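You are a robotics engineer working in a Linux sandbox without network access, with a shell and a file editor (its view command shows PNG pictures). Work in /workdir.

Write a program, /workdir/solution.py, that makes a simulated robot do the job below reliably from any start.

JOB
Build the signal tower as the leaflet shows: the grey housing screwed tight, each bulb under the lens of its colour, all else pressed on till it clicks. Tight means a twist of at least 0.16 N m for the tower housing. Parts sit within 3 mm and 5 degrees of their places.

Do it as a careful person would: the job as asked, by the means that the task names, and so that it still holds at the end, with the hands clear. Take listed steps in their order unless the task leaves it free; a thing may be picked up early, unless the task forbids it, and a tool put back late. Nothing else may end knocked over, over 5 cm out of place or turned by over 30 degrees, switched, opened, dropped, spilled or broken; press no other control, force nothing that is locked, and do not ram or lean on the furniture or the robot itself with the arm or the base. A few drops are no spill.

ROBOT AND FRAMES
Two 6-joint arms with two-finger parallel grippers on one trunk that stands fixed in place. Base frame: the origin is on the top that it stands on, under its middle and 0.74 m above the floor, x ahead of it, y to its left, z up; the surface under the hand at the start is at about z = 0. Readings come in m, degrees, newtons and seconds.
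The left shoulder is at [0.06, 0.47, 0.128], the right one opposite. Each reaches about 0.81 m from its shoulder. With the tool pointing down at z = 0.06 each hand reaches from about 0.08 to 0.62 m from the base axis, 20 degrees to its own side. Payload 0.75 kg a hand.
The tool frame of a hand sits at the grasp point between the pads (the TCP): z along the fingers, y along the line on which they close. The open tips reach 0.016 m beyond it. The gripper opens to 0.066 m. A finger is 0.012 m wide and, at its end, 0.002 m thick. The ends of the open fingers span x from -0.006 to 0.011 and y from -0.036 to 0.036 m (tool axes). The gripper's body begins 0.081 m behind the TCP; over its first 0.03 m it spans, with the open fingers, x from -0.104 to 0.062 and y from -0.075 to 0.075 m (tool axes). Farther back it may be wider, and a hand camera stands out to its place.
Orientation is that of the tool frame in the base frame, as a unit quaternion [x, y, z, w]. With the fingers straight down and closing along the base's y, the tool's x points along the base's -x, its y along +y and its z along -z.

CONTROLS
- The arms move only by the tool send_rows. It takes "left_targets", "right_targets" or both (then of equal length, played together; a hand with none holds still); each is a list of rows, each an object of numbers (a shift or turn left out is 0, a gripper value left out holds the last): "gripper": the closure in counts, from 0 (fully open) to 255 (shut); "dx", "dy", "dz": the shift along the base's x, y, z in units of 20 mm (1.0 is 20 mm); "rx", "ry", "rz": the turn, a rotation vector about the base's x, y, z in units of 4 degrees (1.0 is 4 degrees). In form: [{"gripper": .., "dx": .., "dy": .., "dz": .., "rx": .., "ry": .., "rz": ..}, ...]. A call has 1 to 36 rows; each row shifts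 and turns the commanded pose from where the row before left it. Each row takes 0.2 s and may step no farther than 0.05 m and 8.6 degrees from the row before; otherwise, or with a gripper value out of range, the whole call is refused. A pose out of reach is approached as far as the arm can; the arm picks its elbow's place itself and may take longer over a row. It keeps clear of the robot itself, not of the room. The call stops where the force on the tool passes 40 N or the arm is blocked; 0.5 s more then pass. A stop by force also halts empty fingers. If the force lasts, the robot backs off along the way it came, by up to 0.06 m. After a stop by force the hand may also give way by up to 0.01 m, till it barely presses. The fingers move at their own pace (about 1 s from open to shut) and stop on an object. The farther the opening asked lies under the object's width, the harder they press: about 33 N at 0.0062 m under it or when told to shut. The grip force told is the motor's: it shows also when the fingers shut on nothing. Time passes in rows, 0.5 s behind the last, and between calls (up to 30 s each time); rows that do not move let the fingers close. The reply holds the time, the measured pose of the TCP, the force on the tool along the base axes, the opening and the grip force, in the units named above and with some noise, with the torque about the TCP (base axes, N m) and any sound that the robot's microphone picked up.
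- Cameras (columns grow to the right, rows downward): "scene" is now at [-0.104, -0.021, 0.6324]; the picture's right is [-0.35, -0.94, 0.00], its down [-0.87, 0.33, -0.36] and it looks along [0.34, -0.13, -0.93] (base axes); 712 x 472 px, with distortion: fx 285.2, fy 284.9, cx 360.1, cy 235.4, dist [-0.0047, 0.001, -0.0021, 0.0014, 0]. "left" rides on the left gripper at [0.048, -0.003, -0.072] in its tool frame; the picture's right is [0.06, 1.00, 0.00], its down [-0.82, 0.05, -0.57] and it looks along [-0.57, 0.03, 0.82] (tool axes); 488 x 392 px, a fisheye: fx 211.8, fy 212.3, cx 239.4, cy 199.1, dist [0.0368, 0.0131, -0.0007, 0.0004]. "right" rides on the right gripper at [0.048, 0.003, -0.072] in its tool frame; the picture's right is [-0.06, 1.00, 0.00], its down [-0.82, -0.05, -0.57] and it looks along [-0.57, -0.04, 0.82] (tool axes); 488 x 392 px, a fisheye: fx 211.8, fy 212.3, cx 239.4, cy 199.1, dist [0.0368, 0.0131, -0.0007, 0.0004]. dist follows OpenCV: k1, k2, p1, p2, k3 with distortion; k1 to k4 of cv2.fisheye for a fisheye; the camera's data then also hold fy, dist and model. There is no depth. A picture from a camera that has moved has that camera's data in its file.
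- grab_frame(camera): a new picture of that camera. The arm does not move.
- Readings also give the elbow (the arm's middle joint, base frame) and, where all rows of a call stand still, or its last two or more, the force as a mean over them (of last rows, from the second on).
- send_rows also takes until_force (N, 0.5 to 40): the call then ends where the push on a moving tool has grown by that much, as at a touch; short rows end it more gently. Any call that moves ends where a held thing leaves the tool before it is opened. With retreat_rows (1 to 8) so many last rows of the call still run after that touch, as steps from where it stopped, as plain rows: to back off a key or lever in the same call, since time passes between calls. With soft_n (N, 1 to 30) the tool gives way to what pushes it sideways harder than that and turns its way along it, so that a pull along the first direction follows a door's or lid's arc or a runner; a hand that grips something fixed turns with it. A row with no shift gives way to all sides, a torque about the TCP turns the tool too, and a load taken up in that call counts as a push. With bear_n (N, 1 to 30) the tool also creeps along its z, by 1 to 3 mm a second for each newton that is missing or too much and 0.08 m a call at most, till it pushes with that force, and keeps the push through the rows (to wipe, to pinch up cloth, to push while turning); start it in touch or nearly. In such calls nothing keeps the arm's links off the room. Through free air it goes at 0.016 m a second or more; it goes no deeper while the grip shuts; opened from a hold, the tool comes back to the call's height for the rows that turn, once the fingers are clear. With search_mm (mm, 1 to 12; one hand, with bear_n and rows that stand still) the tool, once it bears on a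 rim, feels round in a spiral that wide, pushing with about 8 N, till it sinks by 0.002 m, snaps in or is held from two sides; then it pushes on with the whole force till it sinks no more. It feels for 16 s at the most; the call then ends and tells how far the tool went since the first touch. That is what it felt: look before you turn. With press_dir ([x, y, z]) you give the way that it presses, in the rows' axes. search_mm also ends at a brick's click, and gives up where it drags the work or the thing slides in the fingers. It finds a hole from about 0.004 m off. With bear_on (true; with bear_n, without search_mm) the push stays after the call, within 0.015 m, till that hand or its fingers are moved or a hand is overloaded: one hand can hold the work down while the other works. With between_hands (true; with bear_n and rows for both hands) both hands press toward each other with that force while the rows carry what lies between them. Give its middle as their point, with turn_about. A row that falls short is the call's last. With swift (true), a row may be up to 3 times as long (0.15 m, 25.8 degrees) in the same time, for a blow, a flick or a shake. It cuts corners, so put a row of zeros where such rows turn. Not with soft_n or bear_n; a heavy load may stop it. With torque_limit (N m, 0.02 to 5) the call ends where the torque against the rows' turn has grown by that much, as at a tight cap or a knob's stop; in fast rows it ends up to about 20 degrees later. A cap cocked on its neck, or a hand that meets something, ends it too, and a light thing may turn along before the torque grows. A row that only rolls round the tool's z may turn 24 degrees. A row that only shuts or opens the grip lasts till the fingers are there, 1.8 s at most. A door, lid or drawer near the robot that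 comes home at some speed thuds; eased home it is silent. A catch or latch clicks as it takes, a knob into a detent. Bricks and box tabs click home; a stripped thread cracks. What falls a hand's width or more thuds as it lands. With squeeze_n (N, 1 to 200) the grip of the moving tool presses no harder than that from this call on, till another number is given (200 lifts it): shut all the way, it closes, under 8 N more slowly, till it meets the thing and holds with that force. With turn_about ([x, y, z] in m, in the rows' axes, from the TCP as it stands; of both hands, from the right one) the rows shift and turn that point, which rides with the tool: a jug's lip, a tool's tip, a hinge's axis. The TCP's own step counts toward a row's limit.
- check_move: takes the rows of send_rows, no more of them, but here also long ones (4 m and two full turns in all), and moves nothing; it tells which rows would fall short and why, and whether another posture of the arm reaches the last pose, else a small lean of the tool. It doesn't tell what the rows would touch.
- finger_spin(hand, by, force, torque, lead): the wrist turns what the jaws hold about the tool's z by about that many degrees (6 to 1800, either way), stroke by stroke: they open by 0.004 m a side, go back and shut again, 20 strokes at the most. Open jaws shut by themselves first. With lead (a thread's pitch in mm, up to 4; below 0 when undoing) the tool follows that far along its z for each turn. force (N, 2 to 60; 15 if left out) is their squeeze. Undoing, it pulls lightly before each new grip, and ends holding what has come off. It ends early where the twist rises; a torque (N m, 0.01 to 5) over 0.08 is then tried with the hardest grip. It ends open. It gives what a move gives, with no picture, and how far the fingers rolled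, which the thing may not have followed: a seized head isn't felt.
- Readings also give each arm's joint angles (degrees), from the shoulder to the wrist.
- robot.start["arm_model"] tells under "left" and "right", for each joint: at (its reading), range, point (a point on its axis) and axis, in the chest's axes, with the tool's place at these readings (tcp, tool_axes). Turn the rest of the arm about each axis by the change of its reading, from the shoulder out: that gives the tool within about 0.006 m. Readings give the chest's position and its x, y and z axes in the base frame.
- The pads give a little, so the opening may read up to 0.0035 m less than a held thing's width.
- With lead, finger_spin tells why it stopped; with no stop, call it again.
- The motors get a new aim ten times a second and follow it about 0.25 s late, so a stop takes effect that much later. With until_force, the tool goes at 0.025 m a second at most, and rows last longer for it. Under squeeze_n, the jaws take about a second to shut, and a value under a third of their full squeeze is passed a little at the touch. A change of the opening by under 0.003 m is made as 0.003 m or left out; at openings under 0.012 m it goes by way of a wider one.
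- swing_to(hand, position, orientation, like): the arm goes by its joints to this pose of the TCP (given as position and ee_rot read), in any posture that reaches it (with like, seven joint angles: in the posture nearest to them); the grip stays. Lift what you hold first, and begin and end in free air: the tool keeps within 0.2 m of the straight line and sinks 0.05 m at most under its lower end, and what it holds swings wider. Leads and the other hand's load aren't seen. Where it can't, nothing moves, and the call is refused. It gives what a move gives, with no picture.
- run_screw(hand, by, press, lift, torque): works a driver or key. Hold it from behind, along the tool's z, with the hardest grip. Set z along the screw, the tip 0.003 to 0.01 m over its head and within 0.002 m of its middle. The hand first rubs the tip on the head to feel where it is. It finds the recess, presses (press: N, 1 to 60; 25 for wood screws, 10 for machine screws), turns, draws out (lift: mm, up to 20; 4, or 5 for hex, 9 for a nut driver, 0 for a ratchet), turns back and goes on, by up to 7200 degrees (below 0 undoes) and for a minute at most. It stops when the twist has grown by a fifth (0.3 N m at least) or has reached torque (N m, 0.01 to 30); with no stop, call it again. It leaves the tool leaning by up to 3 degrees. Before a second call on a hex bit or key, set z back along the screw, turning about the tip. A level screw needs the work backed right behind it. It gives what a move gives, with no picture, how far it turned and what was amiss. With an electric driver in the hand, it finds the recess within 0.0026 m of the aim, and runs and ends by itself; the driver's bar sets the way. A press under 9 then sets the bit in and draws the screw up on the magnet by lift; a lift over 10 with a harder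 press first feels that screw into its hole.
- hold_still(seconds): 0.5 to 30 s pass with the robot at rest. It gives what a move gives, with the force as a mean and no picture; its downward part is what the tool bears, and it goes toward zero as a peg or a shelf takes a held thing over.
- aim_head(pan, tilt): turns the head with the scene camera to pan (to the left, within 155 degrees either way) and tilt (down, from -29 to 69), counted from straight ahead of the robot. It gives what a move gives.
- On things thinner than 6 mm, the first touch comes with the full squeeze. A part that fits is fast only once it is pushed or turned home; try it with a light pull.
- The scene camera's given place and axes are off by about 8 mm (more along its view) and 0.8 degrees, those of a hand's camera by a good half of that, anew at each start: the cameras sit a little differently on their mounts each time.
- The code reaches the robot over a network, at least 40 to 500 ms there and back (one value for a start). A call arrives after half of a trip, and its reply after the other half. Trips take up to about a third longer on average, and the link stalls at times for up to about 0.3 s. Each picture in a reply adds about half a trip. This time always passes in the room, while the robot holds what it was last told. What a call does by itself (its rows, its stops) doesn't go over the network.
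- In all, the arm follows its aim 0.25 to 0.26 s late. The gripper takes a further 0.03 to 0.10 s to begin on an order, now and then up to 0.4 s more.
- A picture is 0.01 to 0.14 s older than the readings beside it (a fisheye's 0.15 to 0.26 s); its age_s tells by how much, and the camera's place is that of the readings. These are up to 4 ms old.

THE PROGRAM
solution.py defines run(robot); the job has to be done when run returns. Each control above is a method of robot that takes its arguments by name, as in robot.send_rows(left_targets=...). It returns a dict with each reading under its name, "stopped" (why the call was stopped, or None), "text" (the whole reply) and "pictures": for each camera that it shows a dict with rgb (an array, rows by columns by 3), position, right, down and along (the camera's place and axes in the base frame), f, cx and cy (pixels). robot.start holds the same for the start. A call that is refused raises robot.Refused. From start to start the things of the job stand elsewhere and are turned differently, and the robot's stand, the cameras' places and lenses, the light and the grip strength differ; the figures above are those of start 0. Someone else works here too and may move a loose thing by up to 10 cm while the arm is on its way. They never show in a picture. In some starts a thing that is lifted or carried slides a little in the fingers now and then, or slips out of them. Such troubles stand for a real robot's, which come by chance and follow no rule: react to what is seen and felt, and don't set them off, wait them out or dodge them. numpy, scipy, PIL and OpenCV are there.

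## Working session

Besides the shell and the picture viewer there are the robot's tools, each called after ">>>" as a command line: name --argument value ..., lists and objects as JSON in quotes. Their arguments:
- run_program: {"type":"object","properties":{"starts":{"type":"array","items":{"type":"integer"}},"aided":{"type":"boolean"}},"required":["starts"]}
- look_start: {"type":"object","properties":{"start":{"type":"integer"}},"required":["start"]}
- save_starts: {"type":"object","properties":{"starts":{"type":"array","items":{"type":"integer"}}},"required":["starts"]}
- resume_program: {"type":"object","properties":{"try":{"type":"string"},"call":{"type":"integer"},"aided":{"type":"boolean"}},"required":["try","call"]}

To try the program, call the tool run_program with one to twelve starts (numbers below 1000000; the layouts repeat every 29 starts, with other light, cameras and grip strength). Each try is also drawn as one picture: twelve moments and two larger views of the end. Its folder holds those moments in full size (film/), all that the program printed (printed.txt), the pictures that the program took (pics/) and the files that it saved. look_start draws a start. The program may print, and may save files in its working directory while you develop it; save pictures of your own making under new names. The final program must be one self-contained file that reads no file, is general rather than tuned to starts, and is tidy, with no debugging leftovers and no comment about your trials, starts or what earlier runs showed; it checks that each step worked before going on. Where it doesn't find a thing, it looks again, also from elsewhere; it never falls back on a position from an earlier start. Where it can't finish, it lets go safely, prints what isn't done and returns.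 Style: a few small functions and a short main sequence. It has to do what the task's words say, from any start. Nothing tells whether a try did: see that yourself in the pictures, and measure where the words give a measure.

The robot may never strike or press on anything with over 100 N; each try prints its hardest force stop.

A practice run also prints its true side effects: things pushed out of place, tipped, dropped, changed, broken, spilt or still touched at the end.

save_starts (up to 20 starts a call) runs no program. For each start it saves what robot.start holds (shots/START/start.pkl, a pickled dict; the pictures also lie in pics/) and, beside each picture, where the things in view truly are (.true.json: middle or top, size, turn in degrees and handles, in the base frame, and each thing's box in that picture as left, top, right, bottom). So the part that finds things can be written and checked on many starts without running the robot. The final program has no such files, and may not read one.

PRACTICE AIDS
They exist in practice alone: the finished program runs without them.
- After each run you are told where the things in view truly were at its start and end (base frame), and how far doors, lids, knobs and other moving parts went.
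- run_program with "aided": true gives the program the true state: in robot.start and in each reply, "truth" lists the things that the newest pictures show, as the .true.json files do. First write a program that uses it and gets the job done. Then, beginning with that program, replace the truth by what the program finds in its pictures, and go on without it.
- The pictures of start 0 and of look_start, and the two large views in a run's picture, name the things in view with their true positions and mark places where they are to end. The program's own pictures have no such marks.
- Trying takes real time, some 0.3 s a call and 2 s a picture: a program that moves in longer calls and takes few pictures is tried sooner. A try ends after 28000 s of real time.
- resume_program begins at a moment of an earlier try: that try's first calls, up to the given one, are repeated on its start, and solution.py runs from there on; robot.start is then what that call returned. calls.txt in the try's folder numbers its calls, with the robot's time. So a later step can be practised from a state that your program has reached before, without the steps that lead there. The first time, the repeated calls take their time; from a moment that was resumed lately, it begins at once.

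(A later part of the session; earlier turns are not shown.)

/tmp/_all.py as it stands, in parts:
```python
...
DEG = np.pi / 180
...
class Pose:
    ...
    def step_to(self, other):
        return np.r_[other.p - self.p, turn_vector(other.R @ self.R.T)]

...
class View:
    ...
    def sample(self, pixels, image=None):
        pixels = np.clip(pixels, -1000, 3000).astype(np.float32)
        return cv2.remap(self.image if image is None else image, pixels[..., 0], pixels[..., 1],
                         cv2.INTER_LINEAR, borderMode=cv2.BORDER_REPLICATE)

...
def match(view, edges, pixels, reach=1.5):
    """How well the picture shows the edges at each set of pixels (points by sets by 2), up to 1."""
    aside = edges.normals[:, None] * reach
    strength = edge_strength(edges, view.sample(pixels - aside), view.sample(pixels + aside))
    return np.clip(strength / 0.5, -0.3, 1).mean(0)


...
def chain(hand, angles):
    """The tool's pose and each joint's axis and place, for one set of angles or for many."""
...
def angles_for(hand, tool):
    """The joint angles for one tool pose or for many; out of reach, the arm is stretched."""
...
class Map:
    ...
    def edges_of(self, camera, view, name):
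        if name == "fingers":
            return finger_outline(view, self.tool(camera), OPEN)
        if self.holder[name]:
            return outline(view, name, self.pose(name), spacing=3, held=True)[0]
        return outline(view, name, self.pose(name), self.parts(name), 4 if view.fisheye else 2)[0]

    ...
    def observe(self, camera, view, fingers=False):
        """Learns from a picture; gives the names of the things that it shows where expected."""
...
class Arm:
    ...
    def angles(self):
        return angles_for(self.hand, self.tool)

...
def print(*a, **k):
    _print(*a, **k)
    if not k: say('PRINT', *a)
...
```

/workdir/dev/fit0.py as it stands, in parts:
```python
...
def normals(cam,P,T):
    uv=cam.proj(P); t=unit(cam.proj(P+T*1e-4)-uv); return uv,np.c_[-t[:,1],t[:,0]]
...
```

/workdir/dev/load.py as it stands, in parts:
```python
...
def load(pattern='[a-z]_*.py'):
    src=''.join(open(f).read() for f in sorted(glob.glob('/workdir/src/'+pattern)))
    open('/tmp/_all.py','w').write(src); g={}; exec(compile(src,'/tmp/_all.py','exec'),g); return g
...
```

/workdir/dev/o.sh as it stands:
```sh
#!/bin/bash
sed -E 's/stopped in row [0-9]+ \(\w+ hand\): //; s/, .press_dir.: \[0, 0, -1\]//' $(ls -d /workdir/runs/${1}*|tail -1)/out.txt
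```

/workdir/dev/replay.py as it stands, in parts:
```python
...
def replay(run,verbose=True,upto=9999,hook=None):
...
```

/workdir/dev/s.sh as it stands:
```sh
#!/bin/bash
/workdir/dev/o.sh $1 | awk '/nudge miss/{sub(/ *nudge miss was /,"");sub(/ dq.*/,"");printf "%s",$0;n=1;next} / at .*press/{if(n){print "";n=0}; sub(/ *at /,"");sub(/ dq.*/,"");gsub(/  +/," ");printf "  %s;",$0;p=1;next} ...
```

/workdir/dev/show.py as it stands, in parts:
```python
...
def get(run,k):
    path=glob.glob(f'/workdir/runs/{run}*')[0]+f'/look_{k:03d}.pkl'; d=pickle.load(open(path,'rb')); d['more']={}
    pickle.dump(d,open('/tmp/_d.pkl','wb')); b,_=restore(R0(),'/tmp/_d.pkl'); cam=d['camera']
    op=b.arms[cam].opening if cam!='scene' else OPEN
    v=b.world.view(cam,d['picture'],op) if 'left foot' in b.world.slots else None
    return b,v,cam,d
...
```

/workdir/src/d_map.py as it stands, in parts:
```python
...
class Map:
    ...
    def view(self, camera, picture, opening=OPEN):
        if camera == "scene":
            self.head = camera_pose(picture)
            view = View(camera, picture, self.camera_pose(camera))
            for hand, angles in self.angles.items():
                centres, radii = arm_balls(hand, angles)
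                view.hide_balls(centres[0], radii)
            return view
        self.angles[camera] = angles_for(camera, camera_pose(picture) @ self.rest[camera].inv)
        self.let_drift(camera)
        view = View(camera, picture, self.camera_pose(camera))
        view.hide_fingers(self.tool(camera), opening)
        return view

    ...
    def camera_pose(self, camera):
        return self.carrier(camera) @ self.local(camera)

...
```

```bash
cd /workdir; cat dev/t_gap2.py; cat dev/replay.py; python3 dev/t_gap2.py 023; dev/s.sh 023 | tail -40
```

```text
import sys; sys.path.insert(0,'/workdir/dev'); from show import *
for run in sys.argv[1:]:
  M=pickle.load(open(glob.glob(f'runs/{run}*/moves.pkl')[0],'rb')); last={}; A={'left':[],'right':[]}
  for m in M:
    h=m['hand']; p=last.get(h)
    if p and abs(m['q0']-p['q']).max()>1e-6:
        a,b=chain(h,p['q'])[0],chain(h,m['q0'])[0]; A[h].append((np.c_[np.eye(3),a.R],b.p-a.p))
    last[h]=m
  for h,L in A.items():
    X=np.vstack([l[0] for l in L]);Y=np.hstack([l[1] for l in L]); c=np.linalg.lstsq(X,Y,rcond=None)[0]
    print(run,h,len(L),c*1e3,'rms before %.2f after %.2f'%(Y.std()*1e3,(Y-X@c).std()*1e3))
import sys,os; sys.path.insert(0,'/workdir/dev'); from show import *
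import show
_k=float(os.environ.get('K',1))
for _n in SHAPES:
    if is_bulb(_n): SHAPES[_n]=[so._replace(radius=so.radius*_k,low=17+(so.low-17)*_k,high=17+(so.high-17)*_k) for so in SHAPES[_n]]
def fresh(folder,r):
    st={'pictures':{}}
    for h in SHOULDERS:
        st[h+'_position']=[0.3,SHOULDERS[h][1],0.2]; st[h+'_ee_rot']=[0,1,0,0]; cam=tool_reading(st,h)@r.rest[h]
        st['pictures'][h]=dict(position=cam.p,right=cam.R[:,0],down=cam.R[:,1],along=cam.R[:,2])
    w=Map(st)
    for h in SHOULDERS:
        w.state[w.slots[h]]=r.state[r.slots[h]]; w.cover[w.slots[h],w.slots[h]]=r.cover[r.slots[h],r.slots[h]]
    return w
def replay(run,verbose=True,upto=9999,hook=None):
    folder=glob.glob(f'/workdir/runs/{run}*')[0]; files=sorted(glob.glob(folder+'/look_*.pkl')); w=None; truth={}; rows=[]; prev=None
    for f in files:
        k=int(f[-7:-4])
        if k>upto: break
        b,v,cam,d=get(run,k); r=b.world
        if w is None:
            w=fresh(folder,r)
        for n,h in r.holder.items():
            if n not in w.holder or (h is None and w.holder[n] is None and n not in b.tower and prev and n in prev['rest'] and np.abs(prev['rest'][n].p-r.rest[n].p).max()>1e-9):
                w.put(n,r.local(n),flat_spread(0.03,0.3*(n=='base' or is_bulb(n))))
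            elif h and not w.holder[n]:
                held=between_pads(w.tool(h).inv@w.pose(n)); w.put(n,held,np.zeros(6),h); w.loosen(n,GRASP_SPREAD,GRIP)
            elif w.holder[n] and not h:
                if n in b.tower: w.put_on_base(n,SEATS[n],MOUNT_SPREAD if 'MOUNT_SPREAD' in globals() else [0.001,0.001,0.003,DEG,DEG,0])
                else: w.put(n,r.local(n),flat_spread(0.01,0.1*is_bulb(n)))
            elif h: pass
            elif n not in b.tower and prev and np.trace(r.cover[r.slots[n],r.slots[n]])>np.trace(prev['cover'][r.slots[n],r.slots[n]])+1e-9:
                sp=np.sqrt(np.clip(np.diag(r.cover-prev['cover'])[r.slots[n]],0,1)); w.loosen(n,sp)
        prev=thaw(d['after'])
        op=b.arms[cam].opening if cam!='scene' else OPEN
        v=w.view(cam,d['picture'],op); slip=''
        for n,h in list(w.holder.items()):
            if h==cam: s=w.follow_slip(v,n,8); slip=' held %s sl %.1f slip %.2f %.1f'%((w.local(n)@(UP*GRIP_HEIGHTS[kind_of(n)]))*1e3,np.arctan2(w.local(n).axis[0], -w.local(n).axis[2]) / DEG,s[0],(s[1] or 0)*1e3)
        sc=w.observe(cam,v,cam!='scene' and op>OPEN-0.0005); truth.update(d['truth'])
        if hook: hook(k,w,v,cam,sc,b,d)
        T={n:np.array(truth[tname(n)]['centre']) for n in w.holder if tname(n) in truth}
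        E={n:middle_of(n,w.pose(n))-T[n]+UP*(0.0004 if not is_bulb(n) else 0) for n in T}
        loose=[n for n in T if not w.holder[n] and n not in b.tower and not is_bulb(n)]
        if len(loose)>=3:
            X=np.array([T[n][0]+1j*T[n][1] for n in loose]); Y=np.array([E[n][0]+1j*E[n][1] for n in loose]); c=np.linalg.lstsq(np.c_[np.ones(len(X)),X],Y,rcond=None)[0]
        bt=np.round((w.pose('base').p[:2]-[0.02,0])/0.05)*0.05+[0.02,0] if 'base' in w.holder else None
        for n in T:
            if w.holder[n]==cam or (n==b.tower[-1] and n in sc and n!='base' and cam!='scene'):
                near=apart(T[n],bt)<0.08; e=E[n].copy()
                e[:2]-=(w.pose('base').p[:2]-bt) if near else [(c[0]+c[1]*(T[n][0]+1j*T[n][1])).real,(c[0]+c[1]*(T[n][0]+1j*T[n][1])).imag]
                rows.append((k,n,near,e,bool(w.holder[n])))
                if verbose: print(k,cam[0],n,'%.2f'%sc.get(n,0),'N' if near else ' ',np.round(e*1e3,1),'tilt %.1f/%s'%(np.arccos(min(1,w.pose(n).axis[2]))/DEG,truth[tname(n)].get('tilt')),'scale %.2f'%(c[1].real*100),slip if w.holder[n] else '')
    print(run,'scale %.2f rot %.2f'%(c[1].real*100,c[1].imag/DEG),'off %.1f %.1f'%(c[0].real*1e3,c[0].imag*1e3))
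    return rows
if __name__=='__main__':
    for run in sys.argv[1:]: replay(run)
023 left 74 [ 0.9   1.11 -0.77  0.82 -1.05 -0.63] rms before 0.94 after 0.18
023 right 18 [ 0.11  0.08  0.96 -0.07  0.13  0.67] rms before 0.23 after 0.19
PLAN green bulb at [343.9  23.9   8. ] left 58 cost 1.1 None 0.0s
[0.1 0.8][-1.2  0.4][-0.2 -0. ]
  [-0.4 0.2 2.3] tilt [ 0.5 -0.5] press 0;  [-0.3 -0. 2.2] tilt [ 0.6 -0.4] press 8;  [-0.3 -0. 2.1] tilt [ 0.6 -0.4] press 14;  [-0.2 0.1 2.1] tilt [ 0.5 -0.5] press 20; HEARD: snap  [-0.2 0.3 1.4] tilt [ 0.3 -0.6] press 26;  [-0.1 0.1 1.2] tilt [ 0.2 -0.6] press 5;
PLAN green lens at [364.2 -81.3   0. ] right -15 cost 0.2 None 0.1s
[-0.2 -1.1][0.5 0.7][0.1 0.3]
  [ 0.2 -0.2 1.6] tilt [0.1 0.4] press 0;  [ 0.4 -0.2 1.3] tilt [0. 0.4] press 8; HEARD: snap  [ 0.3 -0.9 0.4] tilt [0. 0.5] press 14;  [ 0.3 -1. 0.4] tilt [0. 0.5] press 5;
PLAN yellow bulb at [135.4 351.1   8. ] left -58 cost 3.0 None 0.0s
[ 0.5 -0.3][ 0.4 -0.2]
  [-1.3 -1.8 6.6] tilt [0.9 0.3] press 0;  [-1.4 -1.6 2.6] tilt [0.8 0. ] press 8; HEARD: snap  [-1.5 -2. 1.6] tilt [ 0.6 -0.1] press 14;  [-1.4 -2.1 1.5] tilt [ 0.6 -0.1] press 5;
PLAN yellow lens at [344.5 287.7   0. ] left 0 cost 0.2 None 0.0s
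[ 0.8 -1.9][-0.   0.2]
  [ 0.3 -0.6 4. ] tilt [-0. -0.] press 0;  [ 0.7 -0.6 1.8] tilt [ 0.1 -0.2] press 8;  [ 0.7 -0.6 1.8] tilt [ 0.1 -0.2] press 14;  [ 0.7 -0.5 1.7] tilt [ 0.1 -0.2] press 20; HEARD: snap  [ 0.8 -0.7 0.7] tilt [ 0.1 -0.2] press 26;  [ 0.9 -0.9 0.6] tilt [ 0.2 -0.1] press 5;
PLAN red bulb at [256.6 251.1   8. ] left -52 cost 1.1 None 0.0s
[-0.3  2.1][ 0.9 -3.2][-0.2  0.3]
  [ 0.2 -2.1 3.1] tilt [ 0.4 -0. ] press 0;  [ 0.1 -2.1 2.9] tilt [ 0.2 -0. ] press 8;  [ 0.1 -2. 2.9] tilt [ 0.2 -0.1] press 14; HEARD: snap, pop  [ 0.1 -1.4 1.8] tilt [ 0.1 -0.1] press 20;  [ 0.2 -1.4 1.6] tilt [ 0.4 -0.3] press 5; HEARD: snap
PLAN red lens at [266.3 147.2  -0. ] left 0 cost 0.1 None 0.0s
[0.9 0.3][0.8 0.4][-0.3 -0.1]
  [ 0.3 -0.6 3.7] tilt [-0.1 -0.2] press 0;  [ 0.5 -0.9 1.7] tilt [-0.1 -0.3] press 8;  [ 0.4 -0.7 1.5] tilt [-0.1 -0.3] press 14; HEARD: snap  [ 0.8 -0.6 0.6] tilt [-0. -0.4] press 20;  [ 0.8 -0.5 0.5] tilt [ 0.1 -0.5] press 5;
PLAN buzzer at [ 34.  331.8   0. ] left 30 cost 0.8 None 0.0s
PRINT Mishap: the buzzer is not where it was.
PLAN buzzer at [ 34.  331.5  -0. ] left 30 cost 0.8 None 0.0s
PRINT Mishap: the buzzer is not where it was.
PLAN buzzer at [ 34.  331.5  -0. ] left 30 cost 0.8 None 0.0s
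PRINT Mishap: the buzzer is not where it was.
PLAN buzzer at [ 34.  331.5  -0. ] left 30 cost 0.8 None 0.0s
PRINT Mishap: the buzzer is not where it was.
PLAN buzzer at [ 34.  331.5  -0. ] left 30 cost 0.8 None 0.0s
PRINT Mishap: the buzzer is not where it was.
PLAN buzzer at [ 34.  331.5  -0. ] left 30 cost 0.8 None 0.0s
PRINT Mishap: the buzzer is not where it was.
PLAN buzzer at [ 33.9 331.5  -0. ] left 30 cost 0.8 None 0.0s
PRINT Mishap: the buzzer is not where it was.
PLAN buzzer at [ 34.  331.5  -0. ] left 30 cost 0.8 None 0.0s
PRINT Mishap: the buzzer is not where it was.
PLAN buzzer at [ 34.  331.6  -0. ] left 30 cost 0.8 None 0.0s
PRINT Mishap: the buzzer is not where it was.
PLAN buzzer at [ 33.9 331.6  -0. ] left 30 cost 0.8 None 0.0s
PRINT Mishap: the buzzer is not where it was.
PRINT Stopped: the buzzer could not be fitted. Not fitted: buzzer, cover.
END real 1748
```

```bash
cd /workdir; cat > dev/t_gap3.py <<'E'
import sys; sys.path.insert(0,'/workdir/dev'); from show import *
np.set_printoptions(precision=3,suppress=True)
for run in sys.argv[1:]:
  M=pickle.load(open(glob.glob(f'runs/{run}*/moves.pkl')[0],'rb')); last={}; A={'left':[],'right':[]}
  for m in M:
    h=m['hand']; p=last.get(h)
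    if p and abs(m['q0']-p['q']).max()>1e-6:
        a,b=chain(h,p['q'])[0],chain(h,m['q0'])[0]; A[h].append((np.c_[np.eye(3),a.R],a.step_to(b)[3:]))
    last[h]=m
  for h,L in A.items():
    X=np.vstack([l[0] for l in L]);Y=np.hstack([l[1] for l in L]); c=np.linalg.lstsq(X,Y,rcond=None)[0]
    print(run,h,len(L),c/DEG,'rms before %.3f after %.3f'%(Y.std()/DEG,(Y-X@c).std()/DEG))
E
python3 dev/t_gap3.py 023 016; cat dev/show.py; python3 - <<'E'
import pickle
d=pickle.load(open('/workdir/shots/0/start.pkl','rb'))
print(d['left_position'],d['left_ee_rot'],d['left_joint angles'] if 'left_joint angles' in d else list(d)); p=d['pictures']['left']; print({k:v for k,v in p.items() if k!='rgb'})
E
```

```text
023 left 74 [ 0.056 -0.029  0.047 -0.034  0.011  0.103] rms before 0.084 after 0.061
023 right 18 [ 0.046 -0.033  0.192  0.065 -0.042  0.138] rms before 0.079 after 0.043
016 left 60 [ 0.104  0.032 -0.009  0.099  0.023  0.044] rms before 0.094 after 0.046
016 right 11 [ 0.057  0.044 -0.036  0.075 -0.047 -0.03 ] rms before 0.069 after 0.044
import sys; sys.path.insert(0,'/workdir/dev'); from load import *; from mont import mont
import numpy as np,cv2
src=''.join(open(f).read() for f in sorted(glob.glob('/workdir/src/[a-z]_*.py')))+open('/workdir/dev/tail.py').read()
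open('/tmp/_all.py','w').write(src); exec(compile(src,'/tmp/_all.py','exec'))
np.set_printoptions(precision=2)
class R0: n=0
def get(run,k):
    path=glob.glob(f'/workdir/runs/{run}*')[0]+f'/look_{k:03d}.pkl'; d=pickle.load(open(path,'rb')); d['more']={}
    pickle.dump(d,open('/tmp/_d.pkl','wb')); b,_=restore(R0(),'/tmp/_d.pkl'); cam=d['camera']
    op=b.arms[cam].opening if cam!='scene' else OPEN
    v=b.world.view(cam,d['picture'],op) if 'left foot' in b.world.slots else None
    return b,v,cam,d
def pic(run,k,focus=None,size=420,redo=True):
    b,v,cam,d=get(run,k); w=b.world
    if redo: print(k,{n:round(float(s),2) for n,s in w.observe(cam,v).items()})
    E=[w.edges_of(cam,v,n) for n in (focus or w.holder) if n in w.holder]; E=[e for e in E if len(e.points)]
    im=draw(v,E,size=size) if focus and E else draw(v,E,sc=size/392)
    cv2.putText(im,str(k),(3,14),0,0.5,(0,255,255),1); return im
if __name__=='__main__':
    a=sys.argv; focus=a[3].split(',') if len(a)>3 and a[3] else None
    mont([pic(a[1],k,focus,int(a[5]) if len(a)>5 else 420) for k in eval(a[2])],int(a[4]) if len(a)>4 else 3)
[0.3953, 0.4708, 0.2048] [0.0, 1.0, 0.0, -0.005] [-0.1, -4.0, 0.0, 99.1, 0.0, 85.5, -0.2]
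{'position': array([0.3474, 0.4687, 0.276 ]), 'right': array([-5.830e-02,  9.983e-01,  3.000e-04]), 'down': array([0.8231, 0.0478, 0.566 ]), 'along': array([ 0.565 ,  0.0333, -0.8245]), 'f': 211.8, 'cx': 239.4, 'cy': 199.1, 'fy': 212.3, 'dist': array([ 0.0368,  0.0131, -0.0007,  0.0004]), 'model': 'fisheye', 'age_s': 0.168}
```

```bash
cd /workdir; python3 - <<'E'
import re
p='dev/replay.py'; s=open(p).read()
s=s.replace("        v=w.view(cam,d['picture'],op); slip=''","        w.angles=dict(r.angles); v=w.view(cam,d['picture'],op); slip=''")
open(p,'w').write(s)
E
python3 dev/replay.py 023 > /tmp/a.txt; python3 - <<'E'
p='/workdir/src/d_map.py'; s=open(p).read()
s=s.replace("        self.angles[camera] = angles_for(camera, camera_pose(picture) @ self.rest[camera].inv)\n","")
open(p,'w').write(s)
E
python3 dev/replay.py 023 > /tmp/b.txt; paste <(cut -c1-62 /tmp/a.txt) <(cut -c1-100 /tmp/b.txt) | head -60
```

```text
34 r housing 0.96   [-3.5  6.4  0.9] tilt 0.5/0 scale 2.33  he	34 r housing 0.96   [-3.3  6.5  0.3] tilt 0.5/0 scale 2.45  held [ 2.62  0.   12.27] sl -0.1 slip 0.
37 r housing 0.91 N [-0.4 -1.1  0.6] tilt 0.4/1 scale 2.34  he	37 r housing 0.91 N [-0.1 -1.2  0.8] tilt 0.4/1 scale 2.47  held [ 2.61 -0.04 12.17] sl -0.4 slip 0.
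40 r housing 0.90 N [-0.1  0.1  1. ] tilt 0.8/0 scale 2.29  he	40 r housing 0.90 N [-0.1  0.2  1.2] tilt 0.9/0 scale 2.42  held [ 2.63 -0.05 12.17] sl -0.5 slip 0.
71 l housing 0.90 N [ 0.3 -0.2 -0. ] tilt 0.0/0 scale 2.35 	71 l housing 0.90 N [ 0.3 -0.3 -0.1] tilt 0.0/0 scale 2.43 
73 l housing 0.90 N [ 0.4 -0.1 -0. ] tilt 0.0/0 scale 2.29 	73 l housing 0.89 N [ 0.4 -0.2 -0.1] tilt 0.0/0 scale 2.37 
76 l housing 0.90 N [ 0.5 -0.1 -0. ] tilt 0.0/0 scale 2.27 	76 l housing 0.90 N [ 0.5 -0.2 -0.1] tilt 0.0/0 scale 2.32 
79 l housing 0.99 N [ 0.4 -0.1 -0. ] tilt 0.0/0 scale 2.27 	79 l housing 0.99 N [ 0.5 -0.2 -0.1] tilt 0.0/0 scale 2.32 
79 l green bulb 0.91   [-1.   3.4 -0. ] tilt 89.8/90 scale 2.2	79 l green bulb 0.91   [-0.9  3.  -0.3] tilt 89.9/90 scale 2.32  held [ 0.99 -0.   10.76] sl 90.2 sl
81 l green bulb 0.84   [-0.6  0.7  0.8] tilt 89.5/90 scale 0.1	81 l green bulb 0.84   [-0.9  0.4  0.8] tilt 89.5/90 scale 0.13  held [ 0.83 -0.04 10.83] sl 89.9 sl
83 l green bulb 0.80   [-0.2 -0.   0.1] tilt 89.6/90 scale 0.1	83 l green bulb 0.80   [-0.2 -0.3  0.2] tilt 89.7/90 scale 0.07  held [ 0.8  -0.04 10.85] sl 89.6 sl
100 l green bulb 0.93   [ 0.4  1.2 -0.4] tilt 90.2/90 scale 0.	100 l green bulb 0.93   [ 0.5  0.7 -0.2] tilt 90.5/90 scale 0.16  held [ 0.98 -0.   12.65] sl 58.0 s
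103 l housing 1.00 N [ 0.6  0.  -0. ] tilt 0.0/0 scale 0.10 	103 l housing 1.00 N [ 0.6 -0.  -0.1] tilt 0.0/0 scale 0.07 
103 l green bulb 0.90 N [0.8 0.7 1.2] tilt 0.6/0 scale 0.10  h	103 l green bulb 0.90 N [0.7 0.8 0.9] tilt 0.9/0 scale 0.07  held [ 1.29  0.01 12.41] sl 58.3 slip 0
106 l green bulb 0.88 N [1.4 0.3 0.6] tilt 0.9/1 scale 0.10  h	106 l green bulb 0.87 N [1.1 0.2 0.2] tilt 1.1/1 scale 0.07  held [ 1.92  0.03 12.35] sl 58.4 slip 0
117 l housing 0.96 N [ 0.6  0.  -0. ] tilt 0.0/0 scale 0.11 	117 l housing 0.96 N [ 0.6 -0.  -0.1] tilt 0.0/0 scale 0.07 
131 r green lens 0.99   [ 0.2 -1.1  0.5] tilt 0.3/0 scale 0.08	131 r green lens 0.99   [ 0.1 -1.8  0.9] tilt 0.2/0 scale 0.04  held [ 2.44  0.   10.61] sl -14.8 sl
134 r green lens 0.99 N [ 0.7 -0.3  0.7] tilt 0.4/0 scale 0.06	134 r green lens 0.99 N [ 0.7 -0.4  0.8] tilt 0.4/0 scale 0.02  held [ 2.52 -0.02 10.26] sl -14.7 sl
134 r green bulb 0.94 N [0.3 0.2 0.2] tilt 0.0/0 scale 0.06 	134 r green bulb 0.90 N [0.4 0.1 0.2] tilt 0.0/0 scale 0.02 
138 r green lens 0.99 N [-0.1 -0.6  0.8] tilt 0.6/0 scale 0.06	138 r green lens 0.99 N [ 0.  -0.6  0.5] tilt 0.6/0 scale 0.02  held [ 2.53 -0.02 10.23] sl -14.6 sl
160 l yellow bulb 0.82   [ 0.5 -0.2  0.6] tilt 89.3/90 scale 0	160 l yellow bulb 0.83   [ 0.3 -0.3  0.6] tilt 89.3/90 scale -0.02  held [1.13 0.   9.93] sl -57.9 s
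163 l green lens 0.76 N [ 0.6 -0.  -0.1] tilt 0.0/0 scale 0.01	163 l green lens 0.76 N [ 0.4 -0.1 -0.1] tilt 0.0/0 scale -0.03 
163 l yellow bulb 0.83 N [ 0.4  0.4 -0.1] tilt 0.1/1 scale 0.0	163 l yellow bulb 0.83 N [ 0.2  0.3 -0. ] tilt 0.1/1 scale -0.03  held [ 1.21 -0.    9.99] sl -57.2 
166 l green lens 0.85 N [ 0.6 -0.  -0.1] tilt 0.0/0 scale 0.01	166 l green lens 0.84 N [ 0.5 -0.1 -0.1] tilt 0.0/0 scale -0.03 
166 l yellow bulb 0.80 N [ 1.1  0.5 -0.1] tilt 0.9/2 scale 0.0	166 l yellow bulb 0.80 N [ 0.9  0.5 -0.1] tilt 0.9/2 scale -0.03  held [1.14 0.02 9.9 ] sl -56.6 sli
186 l yellow lens 0.94   [0.5 0.  0.2] tilt 0.6/1 scale -0.02 	175 l green lens 0.51 N [ 0.5 -0.1 -0.1] tilt 0.0/0 scale -0.03 
189 l yellow lens 0.94 N [0.7 0.5 1.2] tilt 0.1/0 scale -0.03 	186 l yellow lens 0.94   [0.4 0.  0.5] tilt 0.5/1 scale -0.07  held [ 2.5  0.  11.3] sl -0.1 slip 0.
192 l yellow lens 0.97 N [1.  0.8 0.1] tilt 0.4/0 scale -0.02 	189 l yellow lens 0.94 N [0.8 0.6 1.1] tilt 0.1/0 scale -0.08  held [ 2.6   0.04 11.13] sl -0.0 slip
216 l red bulb 0.87   [ 0.9 -0.4  0. ] tilt 89.1/90 scale 0.02	192 l yellow lens 0.97 N [ 1.2  1.1 -0.2] tilt 0.4/0 scale -0.07  held [ 2.59  0.03 11.05] sl 0.0 sl
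219 l yellow lens 0.95 N [ 0.7  0.2 -0.1] tilt 0.0/0 scale -0.	216 l red bulb 0.87   [ 0.6 -0.3  0. ] tilt 89.0/90 scale -0.03  held [ 3.43  0.   12.12] sl -52.1 s
219 l red bulb 0.92 N [ 0.9 -0.1  0.1] tilt 0.5/1 scale -0.01 	219 l yellow lens 0.95 N [ 0.5  0.5 -0.1] tilt 0.0/0 scale -0.03 
222 l yellow lens 0.94 N [ 0.7  0.2 -0.1] tilt 0.0/0 scale -0.	219 l red bulb 0.92 N [ 0.6 -0.4 -0.4] tilt 0.3/1 scale -0.03  held [ 3.43  0.03 12.24] sl -51.4 sli
222 l red bulb 0.88 N [ 0.4 -0.1  0.3] tilt 1.0/1 scale -0.01 	222 l yellow lens 0.93 N [ 0.6  0.5 -0.1] tilt 0.0/0 scale -0.04 
232 l yellow lens 0.79 N [ 0.7  0.3 -0.1] tilt 0.0/0 scale -0.	222 l red bulb 0.88 N [ 0.2 -0.6  0.1] tilt 1.0/1 scale -0.04  held [ 3.38  0.03 12.18] sl -51.0 sli
245 l red lens 0.99   [0.8 0.7 0.5] tilt 0.3/0 scale -0.01  he	232 l yellow lens 0.80 N [ 0.6  0.5 -0.1] tilt 0.0/0 scale -0.04 
248 l red lens 0.99 N [1.  0.4 0.6] tilt 0.2/0 scale -0.01  he	245 l red lens 0.99   [0.8 0.7 0.5] tilt 0.3/0 scale -0.02  held [ 2.87  0.   10.93] sl -0.4 slip 0.
251 l red lens 0.98 N [0.6 0.8 0.3] tilt 0.7/1 scale -0.01  he	248 l red lens 0.99 N [1.2 0.4 0.5] tilt 0.1/0 scale -0.02  held [ 2.85  0.02 10.85] sl -0.3 slip 0.
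023 scale -0.04 rot -0.00 off 3.0 -2.6	251 l red lens 0.98 N [0.6 1.  0.3] tilt 0.7/1 scale -0.02  held [ 2.84  0.02 10.81] sl -0.2 slip 0.
	023 scale -0.06 rot 0.10 off 3.1 -2.9
```

```bash
cd /workdir; grep -n "LOOK\|checkpoint buzzer" runs/023_start12/out.txt | sed -n '/checkpoint buzzer/,$p' | head -12; ls runs/023_start12/look_26* runs/023_start12/look_27*
```

```text
446:== checkpoint buzzer call 262 t 460 real 1283
447:  #263 LOOK scene 0.1s rl:0.99[ 3.1 -2.7 -0.6]tilt 0.4/0.0 yl:0.98 gl:0.77 hou:0.75 bas:0.95 buz:0.75 cov:1.00
451:  #265 LOOK left 0.1s buz:0.68[ 2.  -3.3 -0.8]tilt 0.0/0.0 fin:0.99
454:  #267 LOOK left 0.1s buz:0.67[ 2.  -3.5 -0.8]tilt 0.0/0.0 fin:1.00
459:  #270 LOOK left 0.1s buz:0.62[ 2.  -3.5 -0.8]tilt 0.0/0.0 fin:0.98
465:  #273 LOOK scene 0.1s rl:1.00[ 3.1 -2.7 -0.7]tilt 0.3/0.0 yl:0.98 gl:0.83 hou:0.94 bas:0.98 cov:1.00
466:  #274 LOOK scene 0.1s rl:1.00[ 3.1 -2.8 -0.7]tilt 0.3/0.0 yl:0.98 gl:0.82 hou:0.93 bas:0.98 buz:0.79[ 2.  -3.5 -0.9]tilt 0.0/0.0 cov:1.00
470:  #276 LOOK left 0.1s buz:0.66[ 1.9 -3.5 -0.9]tilt 0.0/0.0 fin:0.99
473:  #278 LOOK left 0.1s buz:0.67[ 1.9 -3.5 -0.9]tilt 0.0/0.0 fin:1.00
476:  #280 LOOK left 0.1s buz:0.63[ 1.9 -3.6 -0.9]tilt 0.0/0.0 fin:0.97
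482:  #283 LOOK scene 0.1s rl:0.99[ 3.1 -2.8 -0.7]tilt 0.3/0.0 yl:0.98 gl:0.84 hou:0.93 bas:0.98 cov:1.00
483:  #284 LOOK scene 0.1s rl:0.99[ 3.1 -2.8 -0.7]tilt 0.3/0.0 yl:0.98 gl:0.84 hou:0.93 bas:0.98 buz:0.80[ 2.  -3.5 -0.9]tilt 0.0/0.0 cov:1.00
runs/023_start12/look_262.pkl
runs/023_start12/look_263.pkl
runs/023_start12/look_265.pkl
runs/023_start12/look_267.pkl
runs/023_start12/look_270.pkl
runs/023_start12/look_273.pkl
runs/023_start12/look_274.pkl
runs/023_start12/look_276.pkl
runs/023_start12/look_278.pkl
```

```bash
cd /workdir; python3 dev/show.py 023 "[263,265,267,270]" "" 2 560
```

```text
263 {'red lens': 0.99, 'yellow lens': 0.98, 'green lens': 0.77, 'housing': 0.75, 'base': 0.95, 'buzzer': 0.75, 'cover': 1.0}
265 {'buzzer': 0.67}
267 {'buzzer': 0.68}
270 {}
```

View /workdir/v/a.png

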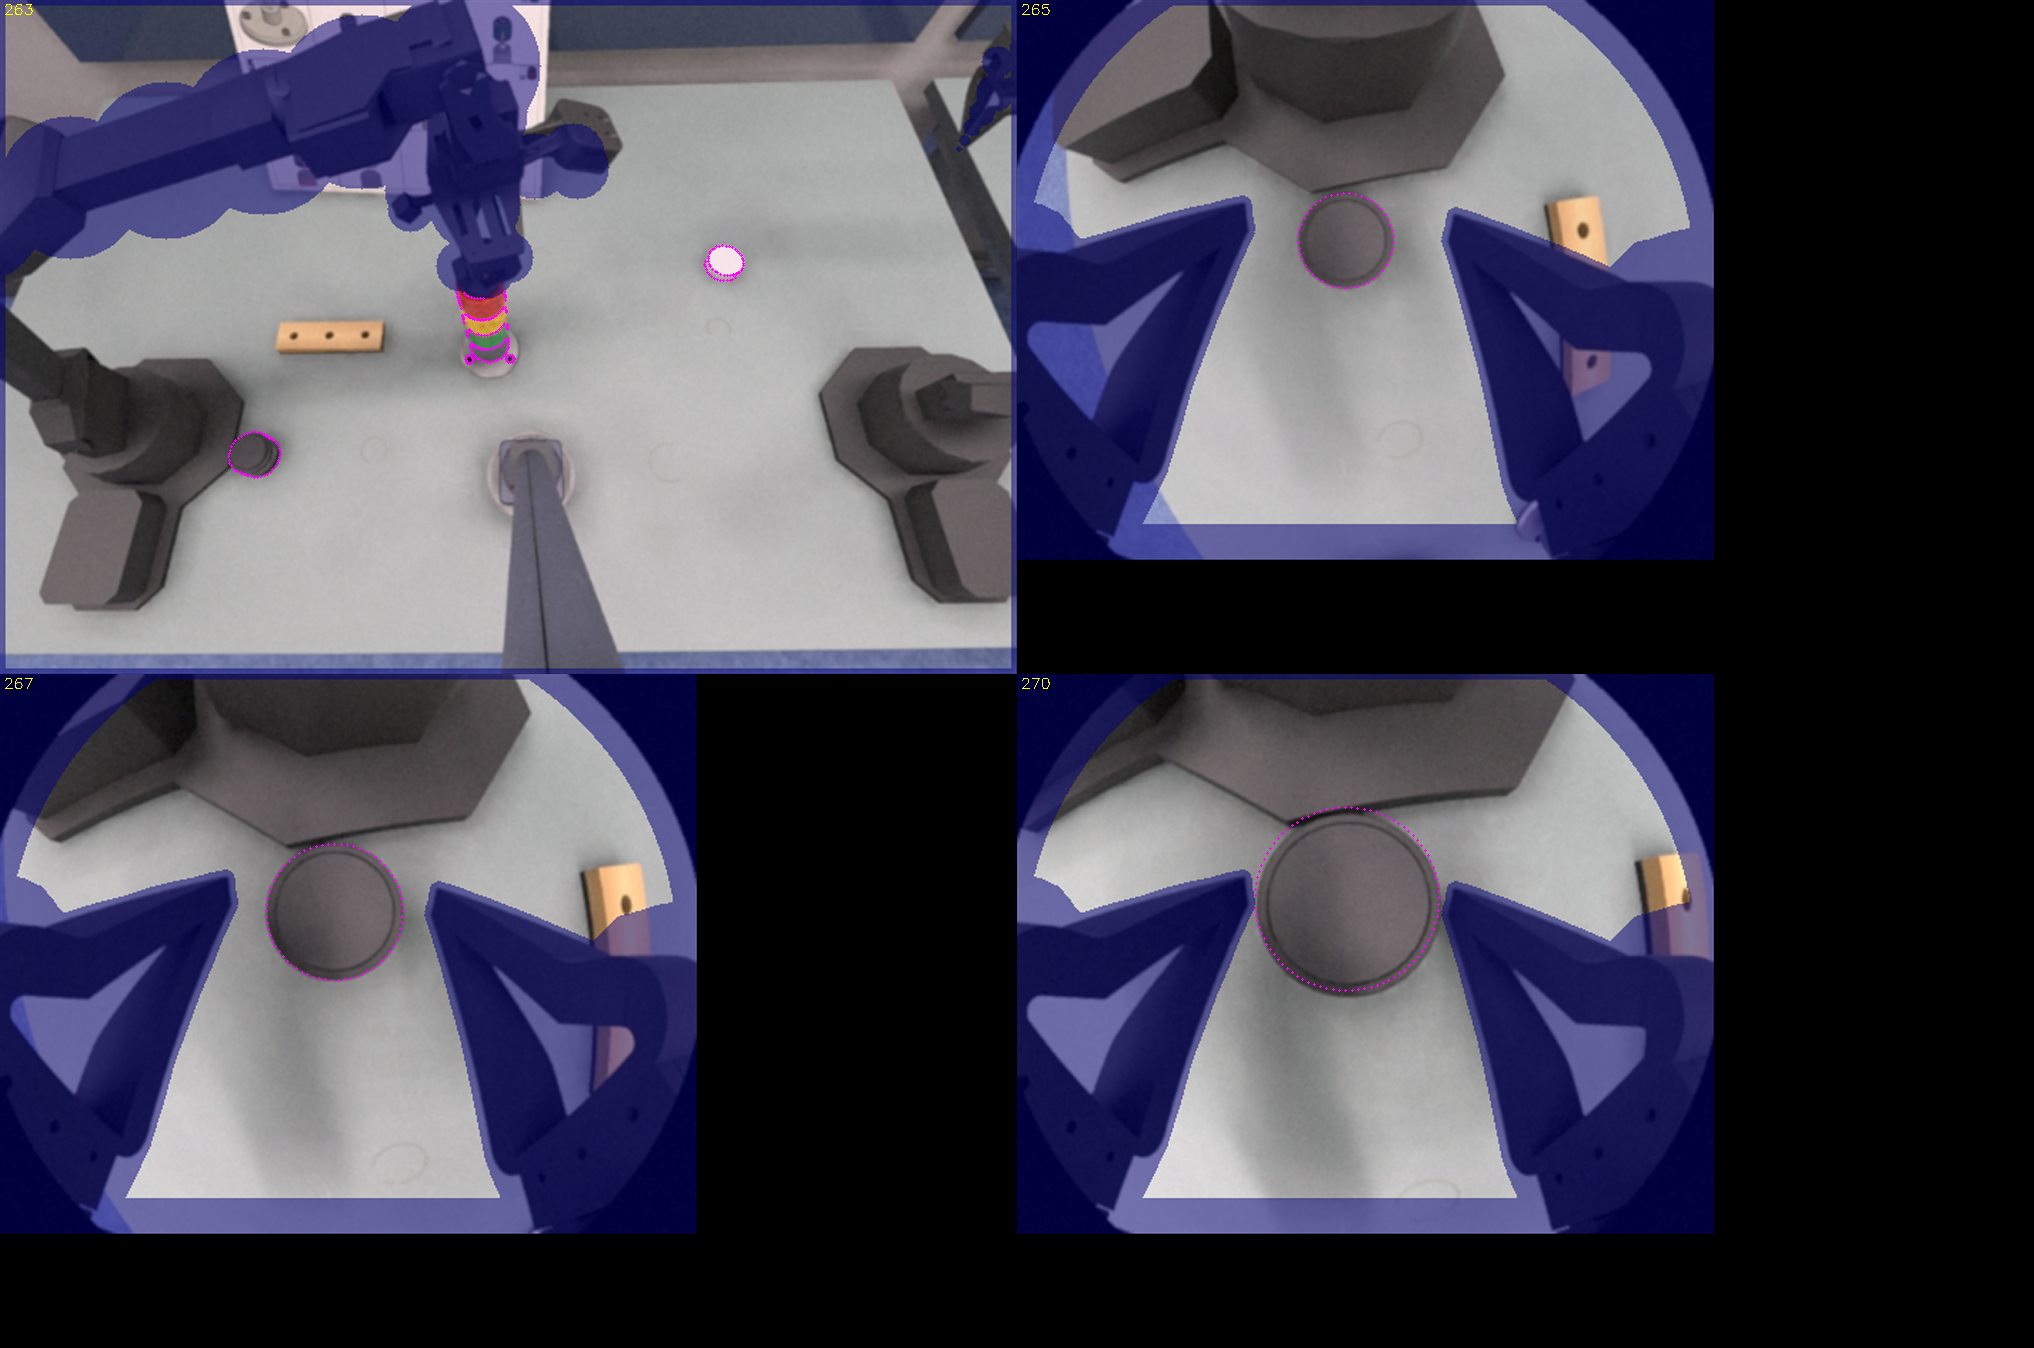

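```bash
cd /workdir; cat > /tmp/t.py <<'E'
import sys; sys.path.insert(0,'/workdir/dev'); from show import *
for k in (265,267):
    b,v,cam,d=get('023',k); w=b.world; print(w.observe(cam,v))
    e=w.edges_of(cam,v,'buzzer'); st=np.arange(-6,6.1,1)
    c=v.sample(e.pixels[:,None]+e.normals[:,None]*st[:,None]).mean(-1)
    for i in range(0,len(c),len(c)//8): print(np.round(c[i],2))
    print([round(float(match(v,e,e.pixels[:,None],r)[0]),2) for r in (1.5,2,2.5,3)])
E
python3 /tmp/t.py
```

```text
{'buzzer': np.float64(0.6732474786001132)}
[0.46 0.4  0.41 0.44 0.46 0.49 0.57 0.65 0.69 0.69 0.71 0.72 0.72]
[0.43 0.38 0.4  0.46 0.48 0.49 0.56 0.64 0.69 0.69 0.68 0.67 0.66]
[0.4  0.36 0.37 0.4  0.41 0.38 0.34 0.33 0.33 0.3  0.25 0.22 0.29]
[0.35 0.31 0.3  0.33 0.34 0.38 0.47 0.59 0.63 0.64 0.65 0.65 0.65]
[0.34 0.31 0.31 0.32 0.33 0.36 0.5  0.65 0.71 0.72 0.73 0.72 0.71]
[0.31 0.3  0.31 0.32 0.32 0.38 0.53 0.69 0.76 0.77 0.75 0.75 0.75]
[0.37 0.36 0.38 0.4  0.41 0.45 0.54 0.65 0.73 0.76 0.78 0.79 0.79]
[0.42 0.39 0.42 0.45 0.46 0.5  0.59 0.67 0.73 0.75 0.74 0.74 0.74]
[0.44 0.39 0.43 0.47 0.47 0.47 0.55 0.64 0.68 0.69 0.69 0.7  0.7 ]
[0.67, 0.72, 0.73, 0.75]
{'buzzer': np.float64(0.6765899313923611)}
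[0.36 0.4  0.44 0.45 0.45 0.45 0.53 0.62 0.66 0.68 0.69 0.71 0.72]
[0.34 0.39 0.46 0.48 0.48 0.48 0.57 0.67 0.72 0.74 0.75 0.75 0.75]
[0.36 0.38 0.43 0.45 0.43 0.37 0.32 0.27 0.22 0.16 0.12 0.17 0.3 ]
[0.29 0.32 0.36 0.37 0.36 0.38 0.45 0.57 0.63 0.65 0.64 0.64 0.64]
[0.24 0.26 0.29 0.3  0.31 0.35 0.48 0.62 0.7  0.71 0.72 0.73 0.73]
[0.23 0.23 0.22 0.2  0.2  0.24 0.37 0.56 0.67 0.7  0.7  0.7  0.71]
[0.25 0.28 0.28 0.28 0.29 0.33 0.45 0.61 0.71 0.71 0.71 0.72 0.72]
[0.33 0.4  0.43 0.44 0.44 0.47 0.58 0.7  0.77 0.78 0.78 0.78 0.79]
[0.39 0.43 0.46 0.47 0.46 0.45 0.46 0.5  0.54 0.56 0.57 0.58 0.59]
[0.68, 0.7, 0.7, 0.7]
```

```bash
cd /workdir; for n in buz hou cov gl yl rl gb yb rb bas; do echo -n "$n: "; cat runs/0*/out.txt 2>/dev/null | grep "LOOK \(left\|right\)" | grep -o " $n:[01]\.[0-9]*" | cut -d: -f2 | sort -n | awk '{a[NR]=$1}END{print NR, a[1], a[int(NR*0.1)+1], a[int(NR*0.25)+1], a[int(NR/2)+1]}'; done; cat dev/t_survey.py; cat dev/t_plan.py
```

```text
buz: 79 0.61 0.64 0.67 0.95
hou: 90 0.51 0.69 0.78 0.90
cov: 43 0.54 0.67 0.74 0.91
gl: 77 0.64 0.76 0.87 0.93
yl: 58 0.69 0.82 0.90 0.94
rl: 87 0.52 0.77 0.85 0.89
gb: 79 0.56 0.73 0.81 0.90
yb: 31 0.69 0.81 0.86 0.94
rb: 71 0.52 0.81 0.90 0.95
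bas: 126 0.63 0.77 0.86 0.95
import sys; sys.path.insert(0,'dev'); from load import *; from mont import mont
import numpy as np,time
g=load(); globals().update(g)
ORDER=["green lens","yellow lens","red lens","housing","buzzer","cover","base","green bulb","yellow bulb","red bulb"]
def tname(n): return 'tower '+n if n in('housing','buzzer','cover') else n
for s in eval(sys.argv[1]):
    st=pickle.load(open(f'shots/{s}/start.pkl','rb')); m=Map(st); t0=time.time(); v=m.view('scene',st['pictures']['scene'])
    T={t['name']:t for t in json.load(open(f'shots/{s}/pics/000_scene.true.json'))['things']}
    L=find_leaflet(v); B=find_block(v); out=[]
    tl=T.get('signal tower leaflet')
    if L and tl:
        d=np.array(tl['centre'][:2])-L.middle; out.append('L %d %d %d w%d'%(1000*d@L.back,1000*d@L.along,np.degrees(bearing(L.back))-90-tl['yaw'],L.half_width*1000))
    if B and 'bulb block' in T: out.append('B %d'%(1000*apart(B[2],T['bulb block']['centre'])))
    found=[]
    for n in ORDER:
        sc,p=hunt(v,n,found,L)
        if sc>0.5: found.append((n,p))
        if n=='base': out.append('base %.2f %s %d'%(sc,np.round(p.p[:2],2),np.degrees(bearing(p.R[:,0]))))
        elif tname(n) in T:
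            e=1000*apart(middle_of(n,p),T[tname(n)]['centre']) if p else 999
            out.append('%s%.2f/%d'%('' if e<34 and sc>0.75 else '!'+n+' ',sc,e))
        else: out.append('(%.2f)'%sc)
    print(s,'|'.join(out),'%.1fs'%(time.time()-t0))
import sys; sys.path.insert(0,'dev'); from load import *
import numpy as np,time,os
g=load('[a-f]_*.py'); globals().update(g)
ORDER=["green lens","yellow lens","red lens","housing","buzzer","cover","base","green bulb","yellow bulb","red bulb"]
def tname(n): return 'tower '+n if n in('housing','buzzer','cover') else n
def layout(s):
    st=pickle.load(open(f'shots/{s}/start.pkl','rb')); m=Map(st); v=m.view('scene',st['pictures']['scene']); T={}
    for c in ('left','right','scene'): T.update({t['name']:t for t in json.load(open(f'shots/{s}/pics/000_{c}.true.json'))['things']})
    L=find_leaflet(v); found=[]
    for n in ORDER:
        sc,p=hunt(v,n,found,L)
        if sc>0.6: found.append((n,p))
    F=dict(found); off=np.median([T[tname(n)]['centre'][:2]-middle_of(n,p)[:2] for n,p in found if tname(n) in T],axis=0)
    P={'base':standing(F['base'].p[:2]+off)}
    for n in ORDER:
        if tname(n) in T:
            t=T[tname(n)]
            P[n]=lying(n,t['centre'],bearing(F[n].axis) if n in F else 0) if is_bulb(n) else standing(t['centre'])
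    t=T.get('signal tower leaflet'); fixed=robot_posts()+[[b[0]+off[0],b[1]+off[1],*b[2:]] for b in find_block(v)]
    if t:
        a=(t['yaw']+90)*DEG; back=np.array([np.cos(a),np.sin(a)]); fixed+=leaflet_posts(Leaflet(np.array(t['centre'][:2])-back*0.096,np.array([-back[1],back[0]]),back,0.21))
    return {n:(p.p,p.R) for n,p in P.items()},fixed
if not os.path.exists('dev/layouts.pkl'): pickle.dump([layout(s) for s in range(29)],open('dev/layouts.pkl','wb'))
LAY=pickle.load(open('dev/layouts.pkl','rb'))
SEATS={"housing":22,"green bulb":60.3,"green lens":62,"yellow bulb":100.3,"yellow lens":102,"red bulb":140.3,"red lens":142,"buzzer":182,"cover":208}
PARK=np.array([0,-25,110,0,95,0])*DEG
for s in eval(sys.argv[1]):
    P,fixed=LAY[s]; P={n:Pose(*v) for n,v in P.items()}; tower=['base']; out=[]; t0=time.time()
    fixed=robot_posts()+fixed[17:]
    for n,z in SEATS.items():
        seat=Pose([*P['base'].p[:2],z*MM])
        for k in range(3):
            if n not in P: out.append(n+' ?'); break
            posts=np.array(fixed+[part_post(a,p) for a,p in P.items() if a!=n]); off=np.array(fixed+[part_post(a,p) for a,p in P.items() if a!=n and a not in tower])
            pl=plan_move(n,P[n],seat,{h:posts for h in SHOULDERS},{h:off for h in SHOULDERS},{h:PARK for h in SHOULDERS})
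            if not np.isfinite(pl.cost): out.append('**%s FAIL**'%n); break
            out.append('%s%d%s%s'%(pl.hand[0],pl.slant,'(%.0f)'%pl.cost if pl.cost>3.2 and not pl.stage else '','>' if pl.stage else ''))
            if not pl.stage: break
            P[n]=pl.stage
        P[n]=seat; tower.append(n)
    print(s,np.round(P['base'].p[:2],2),' '.join(out).replace('> ','>'),'%.0fs'%(time.time()-t0))
```

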